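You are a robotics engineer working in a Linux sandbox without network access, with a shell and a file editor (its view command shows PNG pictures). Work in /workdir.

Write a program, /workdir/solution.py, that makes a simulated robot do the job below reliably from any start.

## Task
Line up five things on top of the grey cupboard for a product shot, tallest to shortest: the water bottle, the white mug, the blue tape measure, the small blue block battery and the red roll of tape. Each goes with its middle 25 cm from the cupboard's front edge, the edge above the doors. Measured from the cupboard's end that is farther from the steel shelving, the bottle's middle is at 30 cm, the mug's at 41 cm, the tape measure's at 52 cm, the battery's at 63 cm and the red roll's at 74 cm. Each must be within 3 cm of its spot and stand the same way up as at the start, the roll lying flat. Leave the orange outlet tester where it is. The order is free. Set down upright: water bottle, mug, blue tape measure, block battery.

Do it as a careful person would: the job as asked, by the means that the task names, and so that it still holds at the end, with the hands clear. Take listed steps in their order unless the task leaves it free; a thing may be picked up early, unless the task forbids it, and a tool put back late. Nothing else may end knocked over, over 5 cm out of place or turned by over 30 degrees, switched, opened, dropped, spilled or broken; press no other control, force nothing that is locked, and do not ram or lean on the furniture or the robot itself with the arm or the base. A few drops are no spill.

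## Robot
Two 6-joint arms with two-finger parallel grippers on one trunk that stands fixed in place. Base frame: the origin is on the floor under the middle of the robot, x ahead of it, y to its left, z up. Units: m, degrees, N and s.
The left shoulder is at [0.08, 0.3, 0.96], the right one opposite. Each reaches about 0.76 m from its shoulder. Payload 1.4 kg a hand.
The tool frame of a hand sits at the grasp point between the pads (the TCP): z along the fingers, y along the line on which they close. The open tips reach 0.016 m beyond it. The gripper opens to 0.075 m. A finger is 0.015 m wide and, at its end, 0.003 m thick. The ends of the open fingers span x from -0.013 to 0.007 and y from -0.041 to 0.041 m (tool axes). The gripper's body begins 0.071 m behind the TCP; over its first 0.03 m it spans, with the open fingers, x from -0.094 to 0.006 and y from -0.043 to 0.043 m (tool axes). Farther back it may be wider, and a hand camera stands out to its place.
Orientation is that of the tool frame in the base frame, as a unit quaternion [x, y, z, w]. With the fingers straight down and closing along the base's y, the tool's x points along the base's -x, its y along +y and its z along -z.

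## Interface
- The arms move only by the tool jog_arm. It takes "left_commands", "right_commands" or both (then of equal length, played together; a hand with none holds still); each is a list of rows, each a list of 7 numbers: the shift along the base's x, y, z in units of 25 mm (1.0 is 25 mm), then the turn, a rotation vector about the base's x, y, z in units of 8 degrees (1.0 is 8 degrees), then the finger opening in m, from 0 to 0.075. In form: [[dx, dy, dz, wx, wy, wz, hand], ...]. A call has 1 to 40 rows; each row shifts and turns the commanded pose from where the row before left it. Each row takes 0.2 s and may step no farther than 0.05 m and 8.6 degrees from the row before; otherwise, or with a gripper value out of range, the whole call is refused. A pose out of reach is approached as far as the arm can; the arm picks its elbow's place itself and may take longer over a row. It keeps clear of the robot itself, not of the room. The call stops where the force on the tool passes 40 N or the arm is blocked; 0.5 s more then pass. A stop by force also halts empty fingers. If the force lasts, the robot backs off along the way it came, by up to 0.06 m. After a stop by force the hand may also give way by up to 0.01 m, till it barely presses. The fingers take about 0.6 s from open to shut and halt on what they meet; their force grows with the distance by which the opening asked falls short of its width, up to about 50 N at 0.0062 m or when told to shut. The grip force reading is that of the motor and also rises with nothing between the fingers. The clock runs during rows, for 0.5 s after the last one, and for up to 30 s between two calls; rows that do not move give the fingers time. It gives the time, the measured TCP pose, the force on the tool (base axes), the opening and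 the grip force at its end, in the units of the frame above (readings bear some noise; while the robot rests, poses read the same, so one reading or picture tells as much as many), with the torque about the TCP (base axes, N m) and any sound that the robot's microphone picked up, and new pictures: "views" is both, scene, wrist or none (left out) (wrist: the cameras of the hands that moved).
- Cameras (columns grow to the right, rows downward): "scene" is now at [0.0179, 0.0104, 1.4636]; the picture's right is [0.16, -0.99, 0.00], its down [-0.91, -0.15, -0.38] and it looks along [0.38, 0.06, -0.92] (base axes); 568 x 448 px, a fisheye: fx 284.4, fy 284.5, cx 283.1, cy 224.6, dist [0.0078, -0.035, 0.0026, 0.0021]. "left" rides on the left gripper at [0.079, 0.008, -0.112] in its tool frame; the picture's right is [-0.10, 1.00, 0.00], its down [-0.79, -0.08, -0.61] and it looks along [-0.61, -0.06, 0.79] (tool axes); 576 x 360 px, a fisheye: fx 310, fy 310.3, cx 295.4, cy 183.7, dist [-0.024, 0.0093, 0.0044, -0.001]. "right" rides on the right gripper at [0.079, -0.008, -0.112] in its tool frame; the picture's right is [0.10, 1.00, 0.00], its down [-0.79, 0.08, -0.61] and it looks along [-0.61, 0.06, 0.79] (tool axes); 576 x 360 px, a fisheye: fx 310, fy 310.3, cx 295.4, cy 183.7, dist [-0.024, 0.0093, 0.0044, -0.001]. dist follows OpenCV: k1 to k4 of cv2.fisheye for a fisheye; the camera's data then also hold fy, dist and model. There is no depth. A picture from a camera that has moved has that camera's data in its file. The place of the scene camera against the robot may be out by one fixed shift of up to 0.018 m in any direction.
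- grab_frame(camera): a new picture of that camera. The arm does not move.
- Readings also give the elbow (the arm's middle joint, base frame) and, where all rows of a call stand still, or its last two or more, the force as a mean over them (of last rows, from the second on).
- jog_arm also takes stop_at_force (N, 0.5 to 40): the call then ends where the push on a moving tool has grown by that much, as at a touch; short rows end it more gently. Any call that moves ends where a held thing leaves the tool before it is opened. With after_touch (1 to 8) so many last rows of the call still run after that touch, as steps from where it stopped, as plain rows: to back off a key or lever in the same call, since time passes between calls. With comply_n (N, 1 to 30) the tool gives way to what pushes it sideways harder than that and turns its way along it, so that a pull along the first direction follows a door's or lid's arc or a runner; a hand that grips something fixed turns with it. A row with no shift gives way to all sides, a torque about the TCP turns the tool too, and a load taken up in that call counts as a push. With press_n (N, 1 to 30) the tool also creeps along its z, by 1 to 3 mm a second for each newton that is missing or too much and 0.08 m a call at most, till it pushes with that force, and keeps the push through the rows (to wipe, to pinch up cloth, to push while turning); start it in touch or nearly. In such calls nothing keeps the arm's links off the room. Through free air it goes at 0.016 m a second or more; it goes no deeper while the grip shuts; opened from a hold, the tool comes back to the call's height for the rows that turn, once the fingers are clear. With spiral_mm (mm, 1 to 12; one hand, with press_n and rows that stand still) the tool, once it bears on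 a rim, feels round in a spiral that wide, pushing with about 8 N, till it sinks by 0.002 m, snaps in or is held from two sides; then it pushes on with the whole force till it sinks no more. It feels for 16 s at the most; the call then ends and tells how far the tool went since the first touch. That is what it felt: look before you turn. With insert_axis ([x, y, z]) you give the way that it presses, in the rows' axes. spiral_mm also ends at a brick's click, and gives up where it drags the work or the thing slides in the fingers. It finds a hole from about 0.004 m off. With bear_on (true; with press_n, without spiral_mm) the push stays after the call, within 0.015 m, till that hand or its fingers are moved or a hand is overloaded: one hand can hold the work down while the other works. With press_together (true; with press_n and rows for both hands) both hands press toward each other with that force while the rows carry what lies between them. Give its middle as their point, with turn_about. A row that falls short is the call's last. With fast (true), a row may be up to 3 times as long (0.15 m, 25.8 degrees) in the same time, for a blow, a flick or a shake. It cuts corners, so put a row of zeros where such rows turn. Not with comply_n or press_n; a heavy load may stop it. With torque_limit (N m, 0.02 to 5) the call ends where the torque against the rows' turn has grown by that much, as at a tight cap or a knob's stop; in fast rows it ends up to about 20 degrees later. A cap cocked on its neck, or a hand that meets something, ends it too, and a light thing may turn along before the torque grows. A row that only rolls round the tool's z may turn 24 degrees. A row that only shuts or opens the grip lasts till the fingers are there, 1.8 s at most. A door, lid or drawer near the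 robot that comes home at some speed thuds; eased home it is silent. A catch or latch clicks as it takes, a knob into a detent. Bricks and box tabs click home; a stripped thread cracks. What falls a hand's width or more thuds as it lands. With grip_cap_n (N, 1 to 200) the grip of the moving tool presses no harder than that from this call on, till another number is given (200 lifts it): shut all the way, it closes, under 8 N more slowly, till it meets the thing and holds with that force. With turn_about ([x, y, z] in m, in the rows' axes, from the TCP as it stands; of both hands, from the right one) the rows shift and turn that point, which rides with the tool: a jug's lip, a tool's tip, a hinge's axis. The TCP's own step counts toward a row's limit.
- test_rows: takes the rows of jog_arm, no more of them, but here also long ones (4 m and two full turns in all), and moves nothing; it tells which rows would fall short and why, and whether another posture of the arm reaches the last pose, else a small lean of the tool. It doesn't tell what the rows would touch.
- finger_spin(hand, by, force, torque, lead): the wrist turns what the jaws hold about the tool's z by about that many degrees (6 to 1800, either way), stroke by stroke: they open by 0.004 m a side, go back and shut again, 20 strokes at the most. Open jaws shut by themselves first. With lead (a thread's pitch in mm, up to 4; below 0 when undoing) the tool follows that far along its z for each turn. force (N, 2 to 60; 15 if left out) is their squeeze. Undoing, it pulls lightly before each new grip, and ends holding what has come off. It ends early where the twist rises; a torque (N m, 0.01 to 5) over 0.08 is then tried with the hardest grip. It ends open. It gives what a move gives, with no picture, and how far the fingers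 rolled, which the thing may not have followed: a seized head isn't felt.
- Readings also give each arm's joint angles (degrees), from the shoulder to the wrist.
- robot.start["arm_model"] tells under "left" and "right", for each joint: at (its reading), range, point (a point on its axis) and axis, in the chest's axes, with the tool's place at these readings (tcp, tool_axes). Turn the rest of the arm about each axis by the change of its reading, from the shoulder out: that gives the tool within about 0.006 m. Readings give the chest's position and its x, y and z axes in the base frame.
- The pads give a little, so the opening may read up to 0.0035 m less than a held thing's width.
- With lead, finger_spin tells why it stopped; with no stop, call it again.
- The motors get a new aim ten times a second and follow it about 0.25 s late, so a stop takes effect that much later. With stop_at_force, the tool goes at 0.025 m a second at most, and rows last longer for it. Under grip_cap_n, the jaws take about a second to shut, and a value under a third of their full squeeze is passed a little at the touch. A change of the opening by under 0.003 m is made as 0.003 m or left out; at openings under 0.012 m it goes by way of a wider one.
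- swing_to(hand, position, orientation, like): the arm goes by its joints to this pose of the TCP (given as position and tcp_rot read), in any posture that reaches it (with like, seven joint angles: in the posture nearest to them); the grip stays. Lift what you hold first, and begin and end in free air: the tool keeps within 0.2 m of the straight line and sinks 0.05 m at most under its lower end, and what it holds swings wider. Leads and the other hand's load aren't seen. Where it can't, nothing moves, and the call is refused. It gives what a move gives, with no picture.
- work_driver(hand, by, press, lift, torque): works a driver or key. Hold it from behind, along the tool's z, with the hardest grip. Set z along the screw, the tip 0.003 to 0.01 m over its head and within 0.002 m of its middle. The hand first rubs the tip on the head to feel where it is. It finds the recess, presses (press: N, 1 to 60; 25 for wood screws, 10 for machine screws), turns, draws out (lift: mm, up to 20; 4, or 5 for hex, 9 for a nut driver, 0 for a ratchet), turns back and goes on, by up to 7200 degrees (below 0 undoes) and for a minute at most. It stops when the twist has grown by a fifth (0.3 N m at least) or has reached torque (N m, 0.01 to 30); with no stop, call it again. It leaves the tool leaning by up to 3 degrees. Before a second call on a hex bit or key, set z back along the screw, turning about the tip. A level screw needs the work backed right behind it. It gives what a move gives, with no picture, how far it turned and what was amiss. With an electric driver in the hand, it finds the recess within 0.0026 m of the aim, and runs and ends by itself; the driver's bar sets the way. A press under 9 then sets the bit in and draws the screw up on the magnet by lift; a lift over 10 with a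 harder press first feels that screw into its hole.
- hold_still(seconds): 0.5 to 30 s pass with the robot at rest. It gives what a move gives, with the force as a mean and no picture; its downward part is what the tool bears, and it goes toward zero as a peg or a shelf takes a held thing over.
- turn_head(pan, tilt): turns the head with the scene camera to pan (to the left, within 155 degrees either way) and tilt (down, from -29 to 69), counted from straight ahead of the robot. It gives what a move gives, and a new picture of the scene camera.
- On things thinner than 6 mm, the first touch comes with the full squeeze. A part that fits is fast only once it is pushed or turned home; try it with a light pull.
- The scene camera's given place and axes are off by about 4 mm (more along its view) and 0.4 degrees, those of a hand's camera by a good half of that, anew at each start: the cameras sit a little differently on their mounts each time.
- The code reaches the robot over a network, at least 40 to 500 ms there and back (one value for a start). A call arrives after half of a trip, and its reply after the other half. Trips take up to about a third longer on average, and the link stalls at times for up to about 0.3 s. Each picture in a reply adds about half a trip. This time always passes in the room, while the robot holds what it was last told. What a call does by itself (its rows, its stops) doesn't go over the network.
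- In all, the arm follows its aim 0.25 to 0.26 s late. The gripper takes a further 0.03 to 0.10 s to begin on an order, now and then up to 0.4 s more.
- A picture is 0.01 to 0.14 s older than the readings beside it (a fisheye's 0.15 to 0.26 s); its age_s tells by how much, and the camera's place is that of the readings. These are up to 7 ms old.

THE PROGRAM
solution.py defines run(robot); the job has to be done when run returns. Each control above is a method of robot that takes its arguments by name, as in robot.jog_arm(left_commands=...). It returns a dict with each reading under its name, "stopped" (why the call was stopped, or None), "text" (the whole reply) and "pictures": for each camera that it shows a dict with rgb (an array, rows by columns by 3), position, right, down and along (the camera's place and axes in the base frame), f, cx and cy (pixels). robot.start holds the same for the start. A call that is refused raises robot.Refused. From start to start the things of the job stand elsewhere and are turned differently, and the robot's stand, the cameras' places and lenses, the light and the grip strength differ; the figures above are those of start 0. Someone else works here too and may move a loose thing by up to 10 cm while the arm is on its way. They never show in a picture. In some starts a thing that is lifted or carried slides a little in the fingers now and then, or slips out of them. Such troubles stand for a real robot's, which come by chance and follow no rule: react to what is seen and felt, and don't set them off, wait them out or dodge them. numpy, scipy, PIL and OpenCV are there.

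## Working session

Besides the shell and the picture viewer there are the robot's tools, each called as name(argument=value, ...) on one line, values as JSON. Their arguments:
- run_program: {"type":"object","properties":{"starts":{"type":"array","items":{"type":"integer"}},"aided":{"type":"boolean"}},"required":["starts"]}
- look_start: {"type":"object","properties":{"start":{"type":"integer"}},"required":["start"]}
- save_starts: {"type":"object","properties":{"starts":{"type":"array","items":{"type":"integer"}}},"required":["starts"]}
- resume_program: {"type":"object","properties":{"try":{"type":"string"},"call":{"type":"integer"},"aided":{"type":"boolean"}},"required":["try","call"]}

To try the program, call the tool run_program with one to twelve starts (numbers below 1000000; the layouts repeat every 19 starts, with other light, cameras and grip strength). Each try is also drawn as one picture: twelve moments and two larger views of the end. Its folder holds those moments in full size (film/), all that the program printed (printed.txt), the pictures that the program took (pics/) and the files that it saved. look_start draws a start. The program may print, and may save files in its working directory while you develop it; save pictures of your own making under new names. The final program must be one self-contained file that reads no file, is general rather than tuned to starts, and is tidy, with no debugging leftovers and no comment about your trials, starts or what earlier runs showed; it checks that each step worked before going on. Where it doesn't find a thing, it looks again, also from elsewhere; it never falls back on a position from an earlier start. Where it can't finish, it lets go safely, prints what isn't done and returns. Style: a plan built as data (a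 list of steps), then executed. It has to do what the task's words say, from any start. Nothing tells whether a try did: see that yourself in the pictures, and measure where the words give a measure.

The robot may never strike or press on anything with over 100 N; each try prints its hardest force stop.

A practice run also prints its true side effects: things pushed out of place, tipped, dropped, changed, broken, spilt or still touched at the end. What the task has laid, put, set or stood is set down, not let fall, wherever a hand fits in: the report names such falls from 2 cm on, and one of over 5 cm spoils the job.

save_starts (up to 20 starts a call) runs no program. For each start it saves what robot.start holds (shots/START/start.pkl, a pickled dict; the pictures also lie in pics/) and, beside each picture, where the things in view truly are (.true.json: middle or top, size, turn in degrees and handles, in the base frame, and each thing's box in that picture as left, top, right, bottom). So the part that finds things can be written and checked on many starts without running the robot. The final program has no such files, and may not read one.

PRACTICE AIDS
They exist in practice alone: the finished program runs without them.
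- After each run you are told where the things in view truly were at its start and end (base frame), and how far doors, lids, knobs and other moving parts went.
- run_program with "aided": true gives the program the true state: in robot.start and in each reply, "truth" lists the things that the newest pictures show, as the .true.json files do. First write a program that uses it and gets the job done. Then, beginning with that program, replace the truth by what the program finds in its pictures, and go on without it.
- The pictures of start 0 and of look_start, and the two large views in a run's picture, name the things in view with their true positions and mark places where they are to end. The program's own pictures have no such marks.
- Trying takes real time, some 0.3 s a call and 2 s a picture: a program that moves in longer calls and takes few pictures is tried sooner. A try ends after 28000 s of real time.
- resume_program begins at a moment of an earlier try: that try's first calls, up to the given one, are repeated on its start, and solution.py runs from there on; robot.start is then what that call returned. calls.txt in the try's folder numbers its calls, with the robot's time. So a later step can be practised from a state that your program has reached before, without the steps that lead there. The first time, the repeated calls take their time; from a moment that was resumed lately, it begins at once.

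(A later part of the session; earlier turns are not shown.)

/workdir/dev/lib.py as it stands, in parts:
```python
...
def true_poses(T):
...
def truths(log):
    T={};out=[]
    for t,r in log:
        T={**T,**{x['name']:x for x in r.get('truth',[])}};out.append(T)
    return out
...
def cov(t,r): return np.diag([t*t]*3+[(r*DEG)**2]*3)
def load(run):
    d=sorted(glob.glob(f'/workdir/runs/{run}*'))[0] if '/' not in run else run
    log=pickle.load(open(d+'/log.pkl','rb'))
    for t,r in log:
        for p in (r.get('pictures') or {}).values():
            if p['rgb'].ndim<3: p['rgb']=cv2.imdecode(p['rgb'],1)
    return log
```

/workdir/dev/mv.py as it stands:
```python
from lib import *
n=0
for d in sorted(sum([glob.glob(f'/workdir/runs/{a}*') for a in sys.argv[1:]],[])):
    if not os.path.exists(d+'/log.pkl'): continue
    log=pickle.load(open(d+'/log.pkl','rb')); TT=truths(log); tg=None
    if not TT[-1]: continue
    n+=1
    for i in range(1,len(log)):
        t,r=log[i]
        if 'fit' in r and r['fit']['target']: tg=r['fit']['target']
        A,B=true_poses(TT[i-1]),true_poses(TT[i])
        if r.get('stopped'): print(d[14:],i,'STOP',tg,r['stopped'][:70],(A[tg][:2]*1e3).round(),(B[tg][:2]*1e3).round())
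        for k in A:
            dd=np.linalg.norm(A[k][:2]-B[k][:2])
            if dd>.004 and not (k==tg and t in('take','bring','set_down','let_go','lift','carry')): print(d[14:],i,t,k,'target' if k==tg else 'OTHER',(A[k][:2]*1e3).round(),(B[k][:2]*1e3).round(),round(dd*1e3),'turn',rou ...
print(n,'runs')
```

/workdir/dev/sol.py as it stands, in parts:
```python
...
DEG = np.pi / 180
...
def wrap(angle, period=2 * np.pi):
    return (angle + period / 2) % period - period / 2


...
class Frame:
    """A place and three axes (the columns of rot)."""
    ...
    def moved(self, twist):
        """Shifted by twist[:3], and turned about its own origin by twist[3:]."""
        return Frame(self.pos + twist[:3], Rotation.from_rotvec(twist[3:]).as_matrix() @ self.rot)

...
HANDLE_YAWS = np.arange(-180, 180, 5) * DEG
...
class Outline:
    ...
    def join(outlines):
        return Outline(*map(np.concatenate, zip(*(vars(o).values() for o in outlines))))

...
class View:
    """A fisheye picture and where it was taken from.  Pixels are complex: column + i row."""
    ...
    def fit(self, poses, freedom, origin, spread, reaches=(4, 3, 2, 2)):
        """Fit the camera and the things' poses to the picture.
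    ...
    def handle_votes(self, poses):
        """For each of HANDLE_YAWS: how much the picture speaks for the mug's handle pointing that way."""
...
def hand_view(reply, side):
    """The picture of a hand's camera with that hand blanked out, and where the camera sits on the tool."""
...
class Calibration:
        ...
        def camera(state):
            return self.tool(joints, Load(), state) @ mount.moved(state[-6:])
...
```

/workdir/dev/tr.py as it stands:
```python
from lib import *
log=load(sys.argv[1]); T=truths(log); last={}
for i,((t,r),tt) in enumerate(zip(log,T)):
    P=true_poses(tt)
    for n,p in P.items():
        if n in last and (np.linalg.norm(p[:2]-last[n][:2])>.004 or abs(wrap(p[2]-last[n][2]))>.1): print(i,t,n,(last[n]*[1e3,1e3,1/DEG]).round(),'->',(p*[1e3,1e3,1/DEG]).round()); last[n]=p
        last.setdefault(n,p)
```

View /workdir/runs/017_start39/film.png

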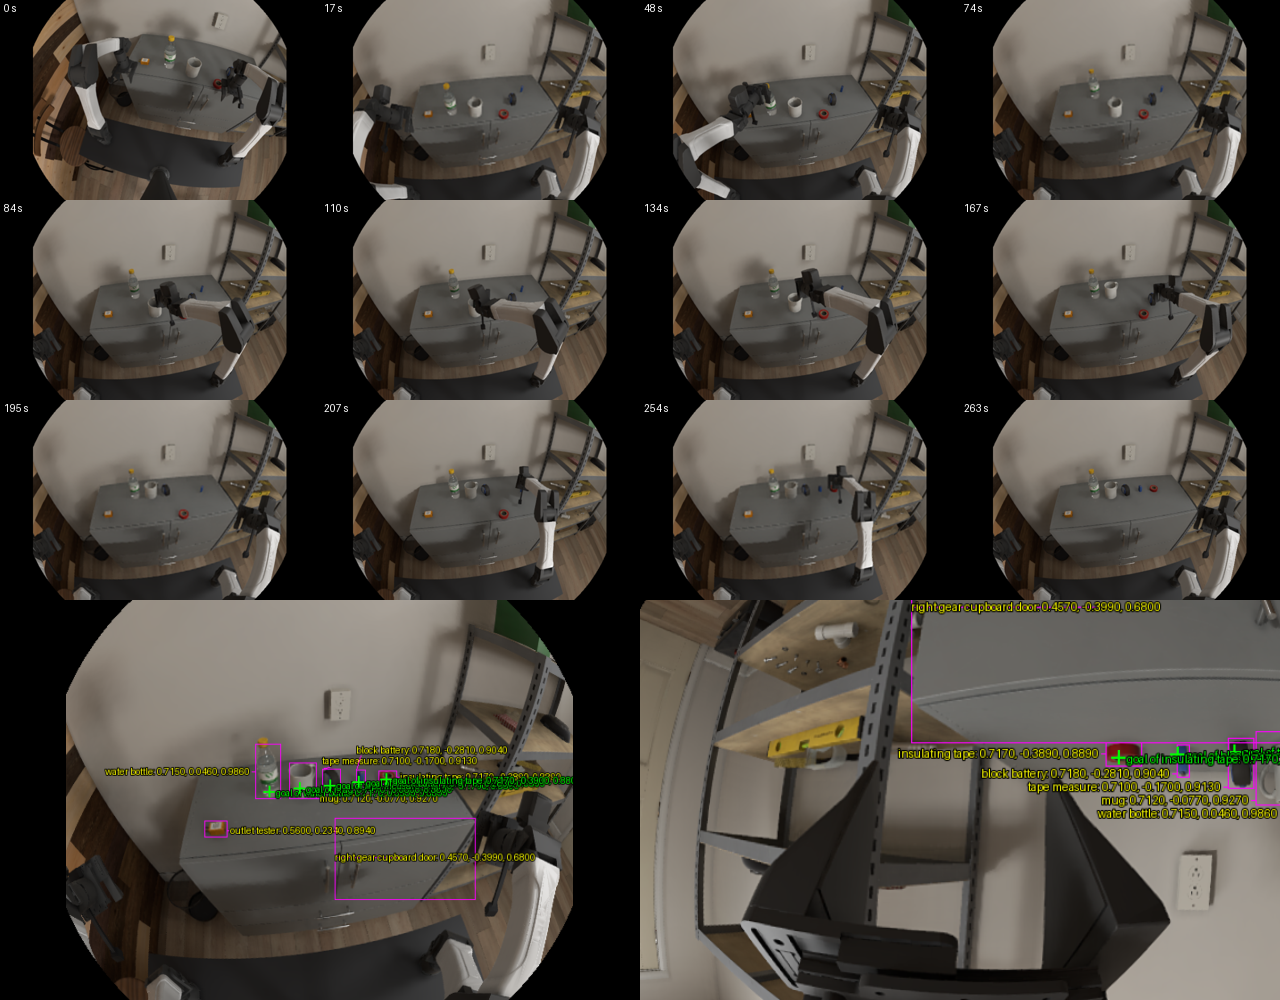

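```bash
cd /workdir && export OMP_NUM_THREADS=1 OPENBLAS_NUM_THREADS=1 && python3 dev/tr.py 017_start39; for r in 012 013 014 015 016; do python3 dev/mv.py $r 2>&1 | grep STOP | cut -c1-170; done; ls runs | sed 's/_.*//' | uniq -c | tail -8
```

```text
18 bring water bottle [570.  71. -78.] -> [715.  46. -77.]
28 bring mug [537. -72.   0.] -> [540. -72. -25.]
37 bring mug [540. -72. -25.] -> [577. -76. -49.]
47 bring mug [577. -76. -49.] -> [698. -61. -46.]
57 bring tape measure [ 591. -328.    0.] -> [ 711. -170.   20.]
67 bring battery [ 690. -445.  -35.] -> [ 718. -280.   10.]
77 bring red roll [ 492. -240. -180.] -> [ 717. -389.  171.]
012_start14 74 STOP red roll stopped in row 39 (right hand): the held thing left the tool; the comm [ 535. -211.] [ 703. -443.]
013_start4 28 STOP mug stopped in row 16 (right hand): the held thing left the tool; the comm [ 672. -158.] [ 707. -128.]
013_start4 38 STOP mug stopped in row 16 (right hand): the held thing left the tool; the comm [ 706. -131.] [ 720. -118.]
014_start28 28 STOP mug stopped in row 23 (right hand): the held thing left the tool; the comm [ 609. -129.] [ 709. -111.]
016_start12 38 STOP tape measure stopped in row 23 (right hand): the held thing left the tool; the comm [ 650. -332.] [ 700. -216.]
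016_start14 50 STOP tape measure stopped in row 16 (right hand): the held thing left the tool; the comm [ 533. -337.] [ 551. -325.]
016_start14 80 STOP red roll stopped in row 33 (right hand): the held thing left the tool; the comm [ 514. -120.] [ 718. -436.]
016_start37 29 STOP mug stopped in row 19 (right hand): the held thing left the tool; the comm [ 581. -111.] [ 668. -133.]
      1 010
      2 011
      9 012
     10 013
     12 014
      8 015
     10 016
     10 017
```

```bash
cd /workdir && cat dev/lib.py; cat dev/hv.py; cat dev/sol.py
```

```text
import glob,pickle,sys,time,os
_src=''.join(open(f).read() for f in sorted(glob.glob('/workdir/src/*.py')))
open('/workdir/dev/sol.py','w').write(_src)
from sol import *
import sol
np.set_printoptions(precision=4,suppress=True,linewidth=170)
NAME={'water bottle':'water bottle','mug':'mug','tape measure':'tape measure','block battery':'battery','insulating tape':'red roll','outlet tester':'outlet tester'}
def true_poses(T):
    if isinstance(T,list): T={t['name']:t for t in T}
    P={}
    for n,t in T.items():
        if n in NAME:
            p=np.array([*t['centre'][:2],t['yaw']*DEG])
            if n=='mug': p[:2]-=0.019*np.array([np.cos(p[2]),np.sin(p[2])])
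            if n=='outlet tester': p[1]-=0.009
            P[NAME[n]]=p
        if 'top' in t and 'cupboard' in n: P['cupboard']=np.array([0.4675,t['top'][1],0])
    return P
def truths(log):
    T={};out=[]
    for t,r in log:
        T={**T,**{x['name']:x for x in r.get('truth',[])}};out.append(T)
    return out
def gam(im,g=0.7): return (255*(im/255)**g).astype(np.uint8)
def draw(view,rgb,poses,s=2,g=.7):
    im=cv2.resize(gam(rgb,g),None,fx=s,fy=s,interpolation=cv2.INTER_CUBIC)
    o=view.visible(poses); px=view.pixels(o.points)
    if len(px):
        off,cl=view.nearest_edges(o,2)
        for p,c,f in zip(px,cl,off):
            cv2.circle(im,(int(((p.real+.5)*s-.5)*16),int(((p.imag+.5)*s-.5)*16)),int(12+s*2),(0,255,0) if c>.4 and abs(f)<1.2 else (255,0,0),-1,cv2.LINE_AA,4)
    return im
def sheet(ims,cols,out='/workdir/pics/z.png',labels=None):
    h=max(i.shape[0] for i in ims);w=max(i.shape[1] for i in ims); rows=-(-len(ims)//cols); W=np.zeros((rows*h,cols*w,3),np.uint8)
    for k,im in enumerate(ims):
        im=np.ascontiguousarray(im)
        if labels: cv2.putText(im,str(labels[k]),(4,16),0,0.5,(255,255,0),1,cv2.LINE_AA)
        W[k//cols*h:k//cols*h+im.shape[0],k%cols*w:k%cols*w+im.shape[1]]=im
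    cv2.imwrite(out,W[...,::-1])
def cov(t,r): return np.diag([t*t]*3+[(r*DEG)**2]*3)
def load(run):
    d=sorted(glob.glob(f'/workdir/runs/{run}*'))[0] if '/' not in run else run
    log=pickle.load(open(d+'/log.pkl','rb'))
    for t,r in log:
        for p in (r.get('pictures') or {}).values():
            if p['rgb'].ndim<3: p['rgb']=cv2.imdecode(p['rgb'],1)
    return log
from lib import *
out=[]
for run in sys.argv[1:]:
    log=load(run); T=truths(log); rows=[]
    for i,(t,r) in enumerate(log[:int(os.environ.get('N',14))]):
        if 'map' in r:
            v=View(r['pictures']['scene']); P=r['map']; v.camera=v.camera.moved(r['head']); v.fit({'cupboard':P['cupboard']},{},v.camera,cov(.002,.2))
        elif 'fit' in r:
            v,_=hand_view(r,r['dev']['side']); v.camera=Frame(*r['fit']['camera']); P=r['fit']['poses']
        else: continue
        if 'mug' in P: rows.append(v.handle_votes(P))
    rows=np.array(rows); S=rows.sum(0); print(run,'best %.0f'%(HANDLE_YAWS[S.argmax()]/DEG),'%.2f'%S.max(),'other %.2f'%S[abs(wrap(HANDLE_YAWS-HANDLE_YAWS[S.argmax()]))>.6].max(), 'single',(HANDLE_YAWS[rows.argmax(1)]/DEG).round(),rows.max(1).round(2))
    a=np.r_[rows,[S/3],[S*0-1]]; out.append(np.dstack([np.clip(-a*800,0,255),np.clip(a*800,0,255),a*0]).astype(np.uint8))
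cv2.imwrite('/workdir/pics/z.png',cv2.resize(np.vstack(out),None,fx=10,fy=8,interpolation=cv2.INTER_NEAREST)[...,::-1])
"""Line up five things on the cupboard, tallest to shortest.

The head camera maps the cupboard and the things on it.  A planner turns the map
into a list of steps, each of which takes one thing to one spot with one hand.  The
hand cameras tell where the hands truly are.  After every step the map is renewed,
and the plan is made afresh wherever the two no longer agree.

Units are metres and radians, in the robot's base frame.
"""
import heapq
import itertools
from dataclasses import dataclass

import cv2
import numpy as np
from scipy.sparse import csr_matrix
from scipy.sparse.csgraph import dijkstra
from scipy.spatial.transform import Rotation

DEG = np.pi / 180
UP = np.array([0.0, 0.0, 1.0])


# ---------------------------------------------------------------- geometry

def turn(axis, angle):
    """The rotation by an angle about the x, y or z axis (0, 1, 2)."""
    c, s = np.cos(angle), np.sin(angle)
    i, j = (axis + 1) % 3, (axis + 2) % 3
    rot = np.eye(3)
    rot[i, i], rot[i, j], rot[j, i], rot[j, j] = c, -s, s, c
    return rot


def wrap(angle, period=2 * np.pi):
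    return (angle + period / 2) % period - period / 2


@dataclass
class Frame:
    """A place and three axes (the columns of rot)."""
    pos: np.ndarray
    rot: np.ndarray

    def __matmul__(self, other):
        return Frame(self.pos + self.rot @ other.pos, self.rot @ other.rot)

    def __call__(self, points):
        return np.asarray(points) @ self.rot.T + self.pos

    def inverse(self):
        return Frame(-self.rot.T @ self.pos, self.rot.T)

    def shifted(self, shift):
        return Frame(self.pos + shift, self.rot)

    def moved(self, twist):
        """Shifted by twist[:3], and turned about its own origin by twist[3:]."""
        return Frame(self.pos + twist[:3], Rotation.from_rotvec(twist[3:]).as_matrix() @ self.rot)

    def twist_to(self, other):
        return np.r_[other.pos - self.pos, Rotation.from_matrix(other.rot @ self.rot.T).as_rotvec()]


def standing(pose):
    """The frame of something that stands on the cupboard at (x, y, yaw)."""
    return Frame(np.array([pose[0], pose[1], TOP]), turn(2, pose[2]))


def ring(radius, *heights, sides=24):
    a = np.arange(sides) * 2 * np.pi / sides
    return np.vstack([np.c_[radius * np.cos(a), radius * np.sin(a), np.full(sides, z)] for z in heights])


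def block(xs, ys, zs):
    return np.array(list(itertools.product(xs, ys, zs)), float)


def slab(profile, *ys):
    """An (x, z) profile, repeated at each y."""
    return np.array([[x, y, z] for x, z in profile for y in ys])


def arc(x, z, radius, start=0, end=360):
    return [(x + radius * np.cos(a), z + radius * np.sin(a)) for a in np.arange(start, end + 1, 15) * DEG]


# ---------------------------------------------------------------- what is in the room

TOP = 0.88                      # height of the cupboard
LENGTH, DEPTH = 1.0, 0.43       # of its top, whose frame is in the middle of the front edge
DOOR = 0.019                    # how far the doors stand out before that edge
RED, YELLOW, BLUE, DARK, EDGE, SEAM = range(6)      # what an outline shows as in a picture

CUPBOARD_LINES = [
    ((DEPTH, -LENGTH / 2, 0), (DEPTH, LENGTH / 2, 0), EDGE),
    ((0, LENGTH / 2, 0), (DEPTH, LENGTH / 2, 0), EDGE),
    ((0, -LENGTH / 2, 0), (DEPTH, -LENGTH / 2, 0), EDGE),
    ((-0.001, -LENGTH / 2, -0.002), (-0.001, LENGTH / 2, -0.002), SEAM),
    ((-DOOR, 0, -0.01), (-DOOR, 0, -0.3), SEAM),
]


@dataclass
class Mark:
    """A convex part of a thing whose outline can be seen; a flat one only from the side it faces."""
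    points: np.ndarray
    cue: int
    weight: float = 1.0
    facing: tuple = None


@dataclass
class Grasp:
    """How a thing is taken: where the grasp point goes, counted from the middle of its foot."""
    height: float
    pitches: tuple              # in degrees, the best first
    ways_in: tuple              # each a list of (back, up) from the grasp, the first far enough off for a look
    widths: tuple               # between the fingers, when they point along the thing's x or y; round things have one
    weight: float               # N
    ahead: float = 0.0
    aside: float = 0.0          # to the left or the right
    gap: float = 0.014          # at each finger, when open


@dataclass
class Kind:
    """The shape of a thing, about the middle of its foot."""
    marks: list
    solids: list                # convex bodies that make it up
    posts: list                 # upright cylinders (x, y, radius, height) that enclose it
    grasp: Grasp = None
    period: float = 0.0         # the turn after which its marks look the same; 0 if they are round
    middle: float = 0.0         # how far along its x a handle draws its middle


CAP = ring(0.0145, 0.199, 0.2155)
LABEL = ring(0.032, 0.0625, 0.110)
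MUG = np.r_[ring(0.031, 0), ring(0.038, 0.008), ring(0.04, 0.0955)]
HANDLE = slab([(0.035, 0.02), (0.06, 0.035), (0.077, 0.06), (0.072, 0.082), (0.038, 0.088)], -0.006, 0.006)
DISC = arc(0.002, 0.0335, 0.026)
CASE = np.r_[slab([(-0.0305, 0), (0.036, 0)] + arc(0.002, 0.034, 0.032, 0, 180), -0.0148, 0.0148),
             slab(DISC, -0.0175, 0.0175)]
BATTERY = block((-0.012, 0.012), (-0.0078, 0.0078), (0.0005, 0.0435))
ROLL = ring(0.0302, 0, 0.019)
TESTER = block((-0.016, 0.016), (-0.025, 0.025), (0.001, 0.026))

SLANT, DIVE = ((0.06, 0.05), (0.025, 0.02)), ((0.02, 0.08), (0.012, 0.035))
KINDS = {
    'water bottle': Kind(
        [Mark(CAP, YELLOW, 2), Mark(LABEL, EDGE)], [ring(0.032, 0, 0.14), np.r_[ring(0.032, 0.14), CAP]],
        [(0, 0, 0.033, 0.17), (0, 0, 0.02, 0.216)],
        Grasp(0.203, (5, 0, -8), (((0.1, 0.005), (0.045, 0)),), (0.031,), 4.25, ahead=-0.002, gap=0.02)),
    'red roll': Kind(
        [Mark(ROLL, RED)], [ROLL], [(0, 0, 0.031, 0.019)],
        Grasp(0.018, (42, 39), (((0.06, 0.05), (0.03, 0.012), (0.018, 0.002)), ((0.025, 0.08), (0.02, 0.03), (0.012, 0.004))),
              (0.062,), 0.5, ahead=-0.007)),
    'outlet tester': Kind(
        [Mark(TESTER, YELLOW)], [TESTER * [1.1, 1.8, 1.1]], [(0, y, 0.023, 0.028) for y in (-0.025, 0, 0.025)],
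        period=np.pi),
    'tape measure': Kind(
        [Mark(CASE, DARK, 2)] + [Mark(slab(DISC, 0.0175 * s), BLUE, 0.5, (0, s, 0)) for s in (-1, 1)], [CASE],
        [(x, 0, 0.018, 0.067) for x in (-0.022, -0.007, 0.007, 0.022)],
        Grasp(0.046, (37, 33, 43), (SLANT, DIVE), (0.032,), 2.6), np.pi),
    'battery': Kind(
        [Mark(BATTERY, BLUE)], [BATTERY], [(x, 0, 0.012, 0.048) for x in (-0.005, 0.005)],
        Grasp(0.031, (39, 36, 45), (SLANT, DIVE), (0.018, 0.026), 0.45, ahead=-0.003), np.pi),
    'mug': Kind(
        [Mark(MUG, EDGE, 2), Mark(ring(0.036, 0.0955), EDGE, 1, (0, 0, 1))], [MUG, HANDLE],
        [(0, 0, 0.04, 0.096), (0.05, 0, 0.01, 0.09), (0.068, 0, 0.01, 0.09)],
        Grasp(0.089, (35, 32, 29, 26), (((0.03, 0.06), (0.004, 0.028)),), (0.008,), 2.85, ahead=0.002, aside=0.0355),
        middle=0.011),
}
ROUND = {name for name, kind in KINDS.items() if not kind.period}

TOLERANCE = 0.03
FROM_FRONT = 0.25
FROM_END = {'water bottle': 0.30, 'mug': 0.41, 'tape measure': 0.52, 'battery': 0.63, 'red roll': 0.74}


def middle_of(name, pose):
    return standing(pose)([KINDS[name].middle, 0, 0])[:2]


def spot_of(name, cupboard):
    """Where a thing belongs.  Seen from the doors, the shelving stands at the cupboard's right."""
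    return standing(cupboard)([FROM_FRONT, LENGTH / 2 - FROM_END[name], 0])[:2]


def off_spot(name, poses):
    """How far a thing is from its spot, with an allowance for a handle that may or may not count."""
    return np.linalg.norm(middle_of(name, poses[name]) - spot_of(name, poses['cupboard'])) + KINDS[name].middle / 2


# ---------------------------------------------------------------- seeing

CELL = 0.05                     # things are sought in squares of this size
MATCH = 0.45                    # the least agreement with a picture at which a thing counts as seen
HANDLE_YAWS = np.arange(-180, 180, 5) * DEG


def edge_fields(rgb):
    """For each cue, a picture of complex numbers: the strength and direction of its outlines.

    A colour's field points out of the coloured thing.  Plain edges and seams have no
    inside, so their direction is held as a double angle.
    """
    im = cv2.GaussianBlur(rgb.astype(np.float32), (0, 0), 0.8)
    most, least = im.max(2), im.min(2)
    grey = (most - least < 0.25 * most) & (least > 60) & (most < 240)
    if grey.any():
        im *= 140 / np.median(im[grey], axis=0)
    r, g, b = im.transpose(2, 0, 1)
    level = im.mean(2) + 25
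    light = np.log(level)

    def slope(cue, dx, dy):
        return cv2.Sobel(cue, cv2.CV_32F, dx, dy) / (8 if dx + dy == 1 else 4)

    def falling(cue):
        return -slope(cue, 1, 0) - 1j * slope(cue, 0, 1)

    colours = [(r - g - abs(g - b)) / level * 8, (np.minimum(r, g) - b) / level * 11,
               (b - r) / level * 12, np.log(r + 25) * -11]
    edge = falling(light * 45)
    xx, yy, xy = slope(light, 2, 0), slope(light, 0, 2), slope(light, 1, 1)
    seam = (xx - yy + 2j * xy) * 50 * (xx + yy > 0)
    return np.array([falling(c) for c in colours] + [edge ** 2 / (abs(edge) + 1e-6), seam], np.complex64)


@dataclass
class Outline:
    """Points on the outlines that a camera should see, one row each."""
    points: np.ndarray          # in the room
    normal: np.ndarray          # in the picture, outward, as a complex number
    cue: np.ndarray
    weight: np.ndarray
    owner: np.ndarray

    def __getitem__(self, rows):
        return Outline(*(column[rows] for column in vars(self).values()))

    @staticmethod
    def join(outlines):
        return Outline(*map(np.concatenate, zip(*(vars(o).values() for o in outlines))))

    def direction(self):
        return np.where(self.cue >= EDGE, self.normal ** 2, self.normal)


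class View:
    """A fisheye picture and where it was taken from.  Pixels are complex: column + i row."""

    def __init__(self, picture):
        axes = np.array([picture[k] for k in ('right', 'down', 'along')], float).T
        self.camera = Frame(np.array(picture['position'], float), Rotation.from_matrix(axes).as_matrix())
        self.lens = [picture[k] for k in ('f', 'fy', 'cx', 'cy', 'dist')]
        self.height, self.width = picture['rgb'].shape[:2]
        self.sharp = edge_fields(picture['rgb'])
        self.blur, self.blurred = None, None
        self.blind = cv2.dilate(np.uint8(cv2.blur(picture['rgb'].max(2), (9, 9)) < 9), np.ones((15, 15), np.uint8))

    def pixels(self, points):
        fx, fy, cx, cy, dist = self.lens
        local = (points - self.camera.pos) @ self.camera.rot
        off = np.hypot(local[..., 0], local[..., 1]) + 1e-12
        angle = np.minimum(np.arctan2(off, local[..., 2]), 1.5)
        bent = angle * np.polyval([*dist[::-1], 1], angle ** 2) / off
        return cx + fx * bent * local[..., 0] + 1j * (cy + fy * bent * local[..., 1])

    def pixel_slopes(self, points):
        """How each point's pixel moves with the point's x, y and z."""
        return (self.pixels(points[:, None] + 1e-5 * np.eye(3)) - self.pixels(points)[:, None]) / 1e-5

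    def camera_slopes(self, points):
        """How each point's pixel moves with a twist of the camera."""
        slopes = self.pixel_slopes(points)
        return -np.c_[slopes, np.cross(points - self.camera.pos, slopes)]

    def index(self, pixels):
        """Row and column of the nearest pixel, and whether that is inside the picture."""
        col, row = np.rint(pixels.real).astype(int), np.rint(pixels.imag).astype(int)
        inside = (col > 2) & (col < self.width - 3) & (row > 2) & (row < self.height - 3)
        return row * inside, col * inside, inside

    def paint(self, image, points, value, margin=0):
< truncated lines 348-1115 >
... room = np.linalg.norm(spots[:, None] - busy, axis=2).min(1) if busy else np.ones(len(spots))
    reach = np.min([np.linalg.norm(spots - shoulder(s)[:2], axis=1) for s in SIDES], 0)
    score = np.minimum(room, 0.11) - 0.15 * np.linalg.norm(spots - poses[name][:2], axis=1) - (reach > 0.64)
    chosen = []
    for _ in range(count):
        chosen.append(spots[score.argmax()])
        score[np.linalg.norm(spots - chosen[-1], axis=1) < 0.1] = -2
    return chosen


def make_plan(poses, names, arms, effort=90):
    """A list of steps that brings the named things to their spots, or as many of them as it can.

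    Best-first search over the order.  A thing may be put aside first, but only once.
    """
    def offer(cost, poses, steps):
        left = [n for n in names if off_spot(n, poses) > CLOSE_ENOUGH]
        reached.append((len(left), cost, steps))
        if not left:
            heapq.heappush(queue, (cost, next(tick), cost, poses, steps, None, None))
        for name in left:
            moves = [(0, spot_of(name, poses['cupboard']))]
            if len(left) > 1 and all(step.name != name for step in steps):
                moves += [(3 + k, spot) for k, spot in enumerate(waiting_spots(name, poses))]
            for extra, spot in moves:
                heapq.heappush(queue, (cost + extra + 3 * len(left), next(tick), cost, poses, steps, name, spot))

    queue, reached, tick, known = [], [], itertools.count(), {}
    offer(0, poses, [])
    while queue and effort:
        _, _, cost, poses, steps, name, spot = heapq.heappop(queue)
        if name is None:
            return steps
        key = name, spot.round(3).tobytes(), np.round([middle_of(n, poses[n]) / 0.03 for n in names]).tobytes()
        if key not in known:
            known[key], effort = True, effort - 1
            step = plan_step(name, spot, poses, arms)
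            if step:
                offer(cost + 1 + step.cost, {**poses, name: step.end}, steps + [step])
    return min(reached, key=lambda r: r[:2])[2]


# ---------------------------------------------------------------- doing the job

HEAD_TURNS = [(0, 45), (-25, 55), (12, 35)]         # pan from the cupboard's middle, and tilt; degrees
MOVED = 0.012                   # a thing that is farther than this from where a step expects it spoils the step
TURNED = 27 * DEG               # and so does one that is turned by more than this
MOST_STEPS, MOST_TOUCH_UPS = 7, 3     # for any one thing; and for one that is within the tolerance already


def lookouts(side):
    """Stances before the cupboard from which a hand's camera has its top in view."""
    s = SIDES[side]
    return [np.array([x, y * s, z, yaw * s * DEG, pitch * DEG])
            for x, y, z, yaw, pitch in [(0.35, 0.27, 1.05, -15, 60), (0.37, 0.14, 1.02, -35, 48), (0.37, 0.42, 1.0, -12, 48)]]


class Job:
    def __init__(self, robot):
        self.robot = robot
        self.arms = {side: Arm(robot, side) for side in SIDES}
        self.poses = {}                 # the map: (x, y, yaw) of the cupboard and of each thing
        self.head_error = np.zeros(6)
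        self.head_pan = 0.0
        self.grip = None                # the stance in which the fingers closed on what they hold
        self.steps_spent = dict.fromkeys(FROM_END, 0)

    # -- looking

    def scene_view(self, reply):
        """The head camera's picture, placed by the cupboard, with the arms blanked out."""
        view = View(reply['pictures']['scene'])
        for side, arm in self.arms.items():
            tool, joints = arm.tool(), forward(side, arm.joints())[1]
            corners = block((-1, 1), (-1, 1), (-1, 1))
            bodies = [tool(ball[:3] + (ball[3] + 0.005) * corners) for ball in hand_balls(arm.width())]
            bodies += [tool(finger) for finger in fingers(arm.width())]
            bodies += [np.r_[a + 0.05 * corners, b + 0.05 * corners] for a, b in zip(joints[1:4], joints[2:5])]
            for body in bodies:
                view.paint(view.blind, body, 1, 2)
        if self.poses:
            view.camera = view.camera.moved(self.head_error)
            view.fit({'cupboard': self.poses['cupboard']}, {}, view.camera, np.diag(np.r_[[0.002] * 3, [0.2 * DEG] * 3] ** 2))
        return view

    def turn_head(self, pan, tilt):
        return self.robot.turn_head(pan=float(self.head_pan + pan), tilt=tilt)

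    def find_cupboard(self):
        for pan, tilt in HEAD_TURNS:
            view = self.scene_view(self.turn_head(pan, tilt))
            given = view.camera
            pose = view.find_cupboard()
            if pose is not None:
                self.poses, self.head_error = {'cupboard': pose}, given.twist_to(view.camera)
                self.head_pan = np.arctan2(pose[1], pose[0] + DEPTH) / DEG
                return
        raise Trouble('the cupboard was not found')

    def map_things(self, view, seen):
        """Add the things that this view shows to those seen so far; first where they were, then anywhere."""
        for name in [n for n in KINDS if n in self.poses and n not in seen]:
            poses = view.refine(name, {**self.poses, **seen}, spin=0.05)
            share, match = view.agreement(poses)[name]
            if share > 0.25 and match > MATCH + 0.1:
                seen[name] = poses[name]
        for name in [n for n in KINDS if n not in seen]:
            pose = view.find(name, seen)
            if pose is not None:
                seen[name] = pose

    def survey(self):
        """Make the map anew, with the arms at rest.  What the head doesn't see is sought from the hands."""
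        seen = {'cupboard': self.poses['cupboard']}
        for pan, tilt in HEAD_TURNS:
            view = self.scene_view(self.turn_head(pan, tilt))
            self.map_things(view, seen)
            if set(KINDS) <= set(seen):
                break
        for arm in self.arms.values():
            if not set(KINDS) <= set(seen):
                for stance in lookouts(arm.side):
                    arm.follow([stance], speed=0.2, views='wrist')
                    self.map_things(self.place_hand(arm, seen)[0], seen)
                arm.follow([rest_stance(arm.side)], speed=0.2)
        self.poses = seen
        self.check_handle(view.handle_votes(seen))

    def check_handle(self, votes):
        """Turn the mug on the map if the votes are clearly for its handle pointing elsewhere."""
        if 'mug' in self.poses:
            x, y, yaw = self.poses['mug']
            if votes.max() > 0.2 + np.interp(yaw, HANDLE_YAWS, votes, period=2 * np.pi):
                self.poses['mug'] = np.array([x, y, HANDLE_YAWS[votes.argmax()]])

    def place_hand(self, arm, poses, target=None):
        """Fit the hand's newest picture to a map, and learn from it where the hand is.

        Returns the view and the poses as they best fit it.
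        """
        view, mount = hand_view(arm.reply, arm.side)
        expected, spread, slopes = arm.calibration.expect(arm.joints(), mount)
        view.camera = expected
        if len(view.visible(poses).points) < 10:
            return view, poses
        view.align(poses, 1.5 * spread)
        freedom = {n: (0.004, 0.004, 0.3) if n == target else (0.002, 0.002, 0.1) for n in poses if n in KINDS}
        fitted, spread_after = view.fit(poses, freedom, expected, spread, (7, 5, 3, 2, 2))
        shares, matches = np.transpose(list(view.agreement(fitted).values()))
        twist = expected.twist_to(view.camera)
        if shares @ matches > MATCH * shares.sum() and twist @ np.linalg.solve(spread, twist) < 50:
            arm.calibration.learn(slopes, spread, twist, spread_after)
            return view, fitted
        view.camera = expected
        return view, poses

    def calibrate(self):
        votes = 0
        for arm in self.arms.values():
            for stance in lookouts(arm.side):
                arm.follow([stance], speed=0.2, views='wrist')
                view, poses = self.place_hand(arm, self.poses)
                votes = votes + view.handle_votes(poses)
            arm.follow([rest_stance(arm.side)], speed=0.2)
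        self.check_handle(votes)

    def sight(self, arm, step):
        """Check from the hand and from the head that all stands as mapped.

        Returns how far the step's stances have to shift to suit the thing.
        """
        view, poses = self.place_hand(arm, self.poses, step.name)
        poses = view.try_turns(step.name, poses)
        from_hand = view.agreement(poses)
        share, match = from_hand[step.name]
        shift = poses[step.name][:2] - step.start[:2]
        if share > 0.15 and match < MATCH or np.linalg.norm(shift) > MOVED:
            raise Trouble(f'the {step.name} is not where it was')
        for name, (share, match) in [*from_hand.items(), *self.scene_view(arm.reply).agreement(self.poses).items()]:
            if name in KINDS and share > 0.7 and match < 0.25:
                raise Trouble(f'the {name} is not where it was')
        self.poses[step.name], period = poses[step.name], KINDS[step.name].period
        if period and abs(wrap(poses[step.name][2] - step.start[2], period)) > TURNED:
            raise Trouble(f'the {step.name} is turned another way')
        return np.r_[shift, 0, 0, 0]

    # -- handling

    def approach(self, arm, step):
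        arm.follow(step.reach[1:], speed=0.2, opening=opening_for(step.name, step.width), views='both')
        shift = self.sight(arm, step)
        arm.follow([step.way_in[1] + shift], speed=0.06, views='both')
        shift = self.sight(arm, step)
        arm.follow(step.way_in[1:] + shift, speed=0.04, views='both')
        arm.aim = step.way_in[-1] + self.sight(arm, step)
        arm.settle(0.003, tries=2)
        if arm.miss() > 0.008:
            raise Trouble(f'the hand did not get to the {step.name}')

    def check_grip(self, arm, step):
        widths = KINDS[step.name].grasp.widths
        if not 0.7 * min(widths) - 0.002 < arm.width() < max(widths) + 0.009:
            raise Trouble(f'the {step.name} is not in the fingers')

    def take(self, arm, step):
        arm.work_fingers([*np.linspace(arm.opening, step.width, 6)[1:], 0, 0, 0])
        self.check_grip(arm, step)
        self.grip = arm.aim = arm.stance()

    def bring(self, arm, step):
        """Carry the thing over, at the height and pitch at which it was gripped."""
        grasp = KINDS[step.name].grasp
        path = step.carry + (self.grip - step.carry[0]) * [0, 0, 1, 0, 1]
        path[:2] += self.grip - path[0]
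        centre = arm.tool().inverse()(standing(self.poses[step.name])([0, 0, min(grasp.height, 0.1)]))
        arm.convey(path, Load(grasp.weight, centre))
        self.check_grip(arm, step)

    def set_down(self, arm, step):
        """Lower what the hand holds, if anything, until the hand is sent down to where it gripped, or sinks no more."""
        if self.grip is None or arm.shut_on_nothing():
            return
        height = np.inf
        while arm.aim[2] > self.grip[2] and self.grip[2] + 0.003 < arm.stance()[2] < height - 0.002:
            height = arm.stance()[2]
            arm.play([(arm.aim - [0, 0, min(height - self.grip[2], 0.008), 0, 0], 3, 0)])
        arm.relax()

    def let_go(self, arm, step):
        """Enter the thing on the map where the hand has left it, and open the fingers if they hold it."""
        if self.grip is not None:
            then, now, pose = self.grip[[0, 1, 3]], arm.stance()[[0, 1, 3]], self.poses[step.name]
            place = (standing(now) @ standing(then).inverse() @ standing(pose)).pos
            self.poses[step.name], self.grip = np.r_[place[:2], pose[2] + now[2] - then[2]], None
        wide = opening_for(step.name, max(step.width, arm.width()))
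        if arm.opening < step.width + 0.005 and not arm.shut_on_nothing():
            arm.work_fingers([*np.linspace(min(arm.width(), wide), wide, 5), wide, wide])

    def withdraw(self, arm, step):
        """Take the empty hand back to rest.  One that has lost its thing rises first: that may stand anywhere near."""
        arm.aim = arm.stance()
        if arm.shut_on_nothing():
            arm.follow([arm.aim + [-0.015, 0, 0.035, 0, 0]], speed=0.05)
            arm.aim = arm.stance()
        if np.linalg.norm(arm.aim[:3] - step.way_out[0, :3]) < 0.02:
            way_out = step.way_out
        else:
            way_out = np.vstack(StepPlanner(step.name, self.poses, arm).access(arm.aim, self.poses[step.name], step.width)[1:])[::-1]
        close = len(way_out) - len(step.reach)
        arm.follow(way_out[1:close] + (arm.aim - way_out[0]) * [1, 1, 0, 0, 0], speed=0.05)
        arm.follow(way_out[close + 1:], speed=0.2, opening=WIDEST)

    def attempt(self, step, *phases):
        """Go through phases of a step until one of them meets trouble; tells whether none did."""
        try:
            for phase in phases:
                phase(self.arms[step.side], step)
            return True
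        except Trouble as trouble:
            print(trouble)
            return False

    def carry_out(self, step):
        """Do one step, and bring the empty hand back to rest come what may; tells whether it went as planned."""
        self.steps_spent[step.name] += 1
        went_well = self.attempt(step, self.approach, self.take, self.bring)
        if not went_well:
            self.arms[step.side].failed_grips.append(step.way_in[-1])
        any(self.attempt(step, self.set_down) for _ in range(3))
        if not any(self.attempt(step, self.let_go, self.withdraw) for _ in range(3)):
            raise Trouble(f'the {step.side} hand cannot get clear')
        return went_well

    # -- the whole job

    def unplaced(self):
        return [n for n in FROM_END if n not in self.poses or off_spot(n, self.poses) > TOLERANCE]

    def plan(self):
        names = [n for n in FROM_END if n in self.poses and self.steps_spent[n] < (
            MOST_STEPS if off_spot(n, self.poses) > TOLERANCE - 0.006 else MOST_TOUCH_UPS)]
        return make_plan(self.poses, names, self.arms.values())

    def work(self):
        for arm in self.arms.values():
            arm.follow([arm.aim + [-0.04, 0, 0.09, 0, -10 * DEG], rest_stance(arm.side)], speed=0.15)
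        self.find_cupboard()
        self.survey()
        self.calibrate()
        self.survey()
        plan = self.plan()
        while plan:
            step = plan.pop(0)
            expected = {**self.poses, step.name: step.end}
            went_well = self.carry_out(step)
            self.survey()
            if not (plan and went_well and set(expected) == set(self.poses) and all(
                    np.linalg.norm(self.poses[n][:2] - expected[n][:2]) < 0.006 for n in expected)):
                plan = self.plan()


def run(robot):
    job = Job(robot)
    try:
        job.work()
    except (Trouble, robot.Refused) as trouble:
        print(trouble)
    left = job.unplaced()
    print('Not done: ' + ', '.join(left) if left else 'All five things stand at their spots.')
```

```bash
cd /workdir && export OMP_NUM_THREADS=1 OPENBLAS_NUM_THREADS=1 && cat > dev/hw.py <<'E'
from lib import *
# map yaw of the mug against the truth, at every survey
for d in sorted(sum([glob.glob(f'/workdir/runs/{r}_*') for r in sys.argv[1:]],[])):
    if not os.path.exists(d+'/log.pkl'): continue
    log=pickle.load(open(d+'/log.pkl','rb')); T=truths(log); e=[]
    for i,(t,r) in enumerate(log):
        if 'map' in r and 'mug' in r['map']:
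            P=true_poses(T[i]); e.append(round(wrap(r['map']['mug'][2]-P['mug'][2])/DEG))
    if max(map(abs,e))>14: print(os.path.basename(d),e)
E
cd dev && python3 hw.py 013 014 015 016 017
```

```text
013_start4 [0, 0, 0, 12, 18, 18, 18, 18]
016_start37 [0, 0, 0, 17, 18, 18, 18, 18]
017_start28 [0, 0, 0, 28, 33, 33, 33, 33, 33]
017_start39 [0, 0, 0, 25, 49, 46, 46, 46, 46]
```

```bash
cd /workdir/dev && export OMP_NUM_THREADS=1 OPENBLAS_NUM_THREADS=1 && cat > hx.py <<'E'
from lib import *
for run in sys.argv[1:]:
    log=load(run); T=truths(log); print(run)
    for i,(t,r) in enumerate(log):
        if 'map' in r and 'scene' in (r.get('pictures') or {}):
            v=View(r['pictures']['scene']); P=r['map']; v.camera=v.camera.moved(r['head']); v.fit({'cupboard':P['cupboard']},{},v.camera,cov(.002,.2)); k='head'
        elif 'fit' in r:
            v,_=hand_view(r,r['dev']['side']); v.camera=Frame(*r['fit']['camera']); P=r['fit']['poses']; k='hand '+str(r['fit']['target'])
        else: continue
        if 'mug' not in P or i<20: continue
        votes=v.handle_votes(P); ty=true_poses(T[i])['mug'][2]
        f=lambda y: np.interp(y,HANDLE_YAWS,votes,period=2*np.pi)
        print('  ',i,k,'true %.0f (%.2f) map %.0f (%.2f) best %.0f (%.2f)'%(ty/DEG,f(ty),P['mug'][2]/DEG,f(P['mug'][2]),HANDLE_YAWS[votes.argmax()]/DEG,votes.max()))
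E
python3 hx.py 017_start39 017_start28
```

```text
017_start39
   23 head true 0 (-0.04) map 0 (-0.04) best 155 (0.04)
   24 hand mug true 0 (0.00) map 0 (0.00) best -80 (0.03)
   25 hand mug true 0 (0.00) map 0 (0.00) best -165 (0.01)
   26 hand mug true 0 (0.00) map 0 (0.00) best -15 (0.00)
   32 head true -25 (0.00) map 0 (-0.02) best 155 (0.04)
   33 hand mug true -25 (0.00) map 0 (0.00) best 160 (0.01)
   34 hand mug true -25 (0.00) map 0 (0.00) best 55 (0.03)
   35 hand mug true -25 (0.00) map 0 (0.00) best 65 (0.05)
   41 head true -49 (0.06) map 0 (-0.03) best -50 (0.08)
   42 hand mug true -49 (0.00) map 0 (0.00) best -45 (0.04)
   43 hand mug true -49 (0.04) map 0 (0.00) best -40 (0.12)
   44 hand mug true -49 (0.05) map 0 (0.00) best -40 (0.16)
   52 head true -46 (-0.00) map -0 (0.00) best 165 (0.06)
   53 hand tape measure true -46 (0.09) map -0 (-0.07) best -80 (0.18)
   54 hand tape measure true -46 (0.06) map -0 (-0.07) best -35 (0.16)
   55 hand tape measure true -46 (0.05) map -0 (-0.06) best -35 (0.14)
   62 head true -46 (-0.01) map -0 (0.00) best 160 (0.04)
   63 hand battery true -46 (0.00) map -0 (0.00) best -180 (0.00)
   64 hand battery true -46 (0.00) map -0 (0.00) best -180 (0.00)
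   65 hand battery true -46 (0.00) map -0 (0.00) best -180 (0.00)
   72 head true -46 (0.00) map -0 (0.00) best 160 (0.04)
   73 hand red roll true -46 (-0.03) map -0 (0.00) best -110 (0.02)
   74 hand red roll true -46 (0.02) map -0 (0.00) best -45 (0.03)
   75 hand red roll true -46 (0.00) map -0 (0.00) best 170 (0.01)
   82 head true -46 (-0.00) map -0 (0.00) best 160 (0.05)
017_start28
   23 head true 0 (0.00) map 0 (0.00) best 155 (0.08)
   24 hand mug true 0 (0.00) map 0 (0.00) best 85 (0.05)
   25 hand mug true 0 (0.00) map 0 (0.00) best -165 (0.01)
   26 hand mug true 0 (0.00) map 0 (0.00) best 80 (0.06)
   32 head true -28 (0.00) map 0 (0.00) best 155 (0.07)
   33 hand mug true -28 (0.00) map 0 (0.00) best 120 (0.04)
   34 hand mug true -28 (0.00) map 0 (0.00) best -35 (0.00)
   35 hand mug true -28 (0.00) map 0 (0.00) best 155 (0.02)
   43 head true -23 (0.00) map 10 (0.00) best 165 (0.03)
   44 hand battery true -23 (0.18) map 10 (-0.02) best -30 (0.19)
   45 hand battery true -23 (0.09) map 10 (-0.06) best -70 (0.10)
   46 hand battery true -23 (0.03) map 10 (-0.02) best -15 (0.07)
   53 head true -23 (0.00) map 10 (0.00) best 165 (0.07)
   54 hand tape measure true -23 (0.05) map 10 (-0.00) best -15 (0.16)
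   55 hand tape measure true -23 (0.08) map 10 (-0.00) best -20 (0.14)
   56 hand tape measure true -23 (0.14) map 10 (-0.00) best -25 (0.15)
   62 head true -23 (0.00) map 10 (0.00) best 165 (0.07)
   63 hand tape measure true -23 (0.03) map 10 (-0.07) best -85 (0.13)
   64 hand tape measure true -23 (0.01) map 10 (-0.08) best -10 (0.08)
   65 hand tape measure true -23 (0.00) map 10 (-0.07) best -75 (0.08)
   72 head true -23 (0.00) map 10 (0.00) best 160 (0.03)
   73 hand red roll true -23 (-0.02) map 10 (0.00) best -20 (0.03)
   74 hand red roll true -23 (-0.09) map 10 (0.00) best -15 (0.07)
   75 hand red roll true -23 (-0.09) map 10 (0.00) best -15 (0.06)
   82 head true -23 (0.00) map 10 (0.00) best 160 (0.03)
```

```bash
cd /workdir && awk 'length>120{print FILENAME":"FNR": "length}' src/*.py; python3 -m pyflakes --version 2>&1 | head -1; ls shots | wc -l; cat dev/ed.py; python3 - <<'E'
import ast,re,glob
s=''.join(open(f).read() for f in sorted(glob.glob('/workdir/src/*.py')))
t=ast.parse(s); names=set()
for n in ast.walk(t):
    if isinstance(n,(ast.FunctionDef,ast.ClassDef)): names.add(n.name)
    if isinstance(n,ast.Name) and isinstance(n.ctx,ast.Store): names.add(n.id)
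    if isinstance(n,ast.Attribute) and isinstance(n.ctx,ast.Store): names.add(n.attr)
    if isinstance(n,ast.arg): names.add(n.arg)
print([n for n in names if len(re.findall(r'\b'+n+r'\b',s))<2])
for f in ast.walk(t):
    if isinstance(f,ast.FunctionDef):
        loads={n.id for n in ast.walk(f) if isinstance(n,ast.Name) and isinstance(n.ctx,ast.Load)}
        st={n.id for n in ast.walk(f) if isinstance(n,ast.Name) and isinstance(n.ctx,ast.Store)}|{a.arg for a in f.args.args}
        u=st-loads-{'_','self'}
        if u: print(f.name,u)
E
```

```text
src/20_things.py:71: 126
src/60_plan.py:50: 129
src/60_plan.py:187: 122
src/60_plan.py:209: 124
src/70_job.py:15: 126
src/70_job.py:43: 126
src/70_job.py:208: 133
python3.13: No module named pyflakes
20
def sub(p,*pairs):
    p='/workdir/'+p; s=open(p).read()
    for a,b in pairs:
        assert s.count(a)==1,(p,a,s.count(a))
        s=s.replace(a,b)
    open(p,'w').write(s)
def between(p,a,b):
    s=open('/workdir/'+p).read(); i=s.index(a); return s[i:s.index(b,i)] if b else s[i:]
['__matmul__', '__call__', '__getitem__', 'run']
set_down {'step'}
```

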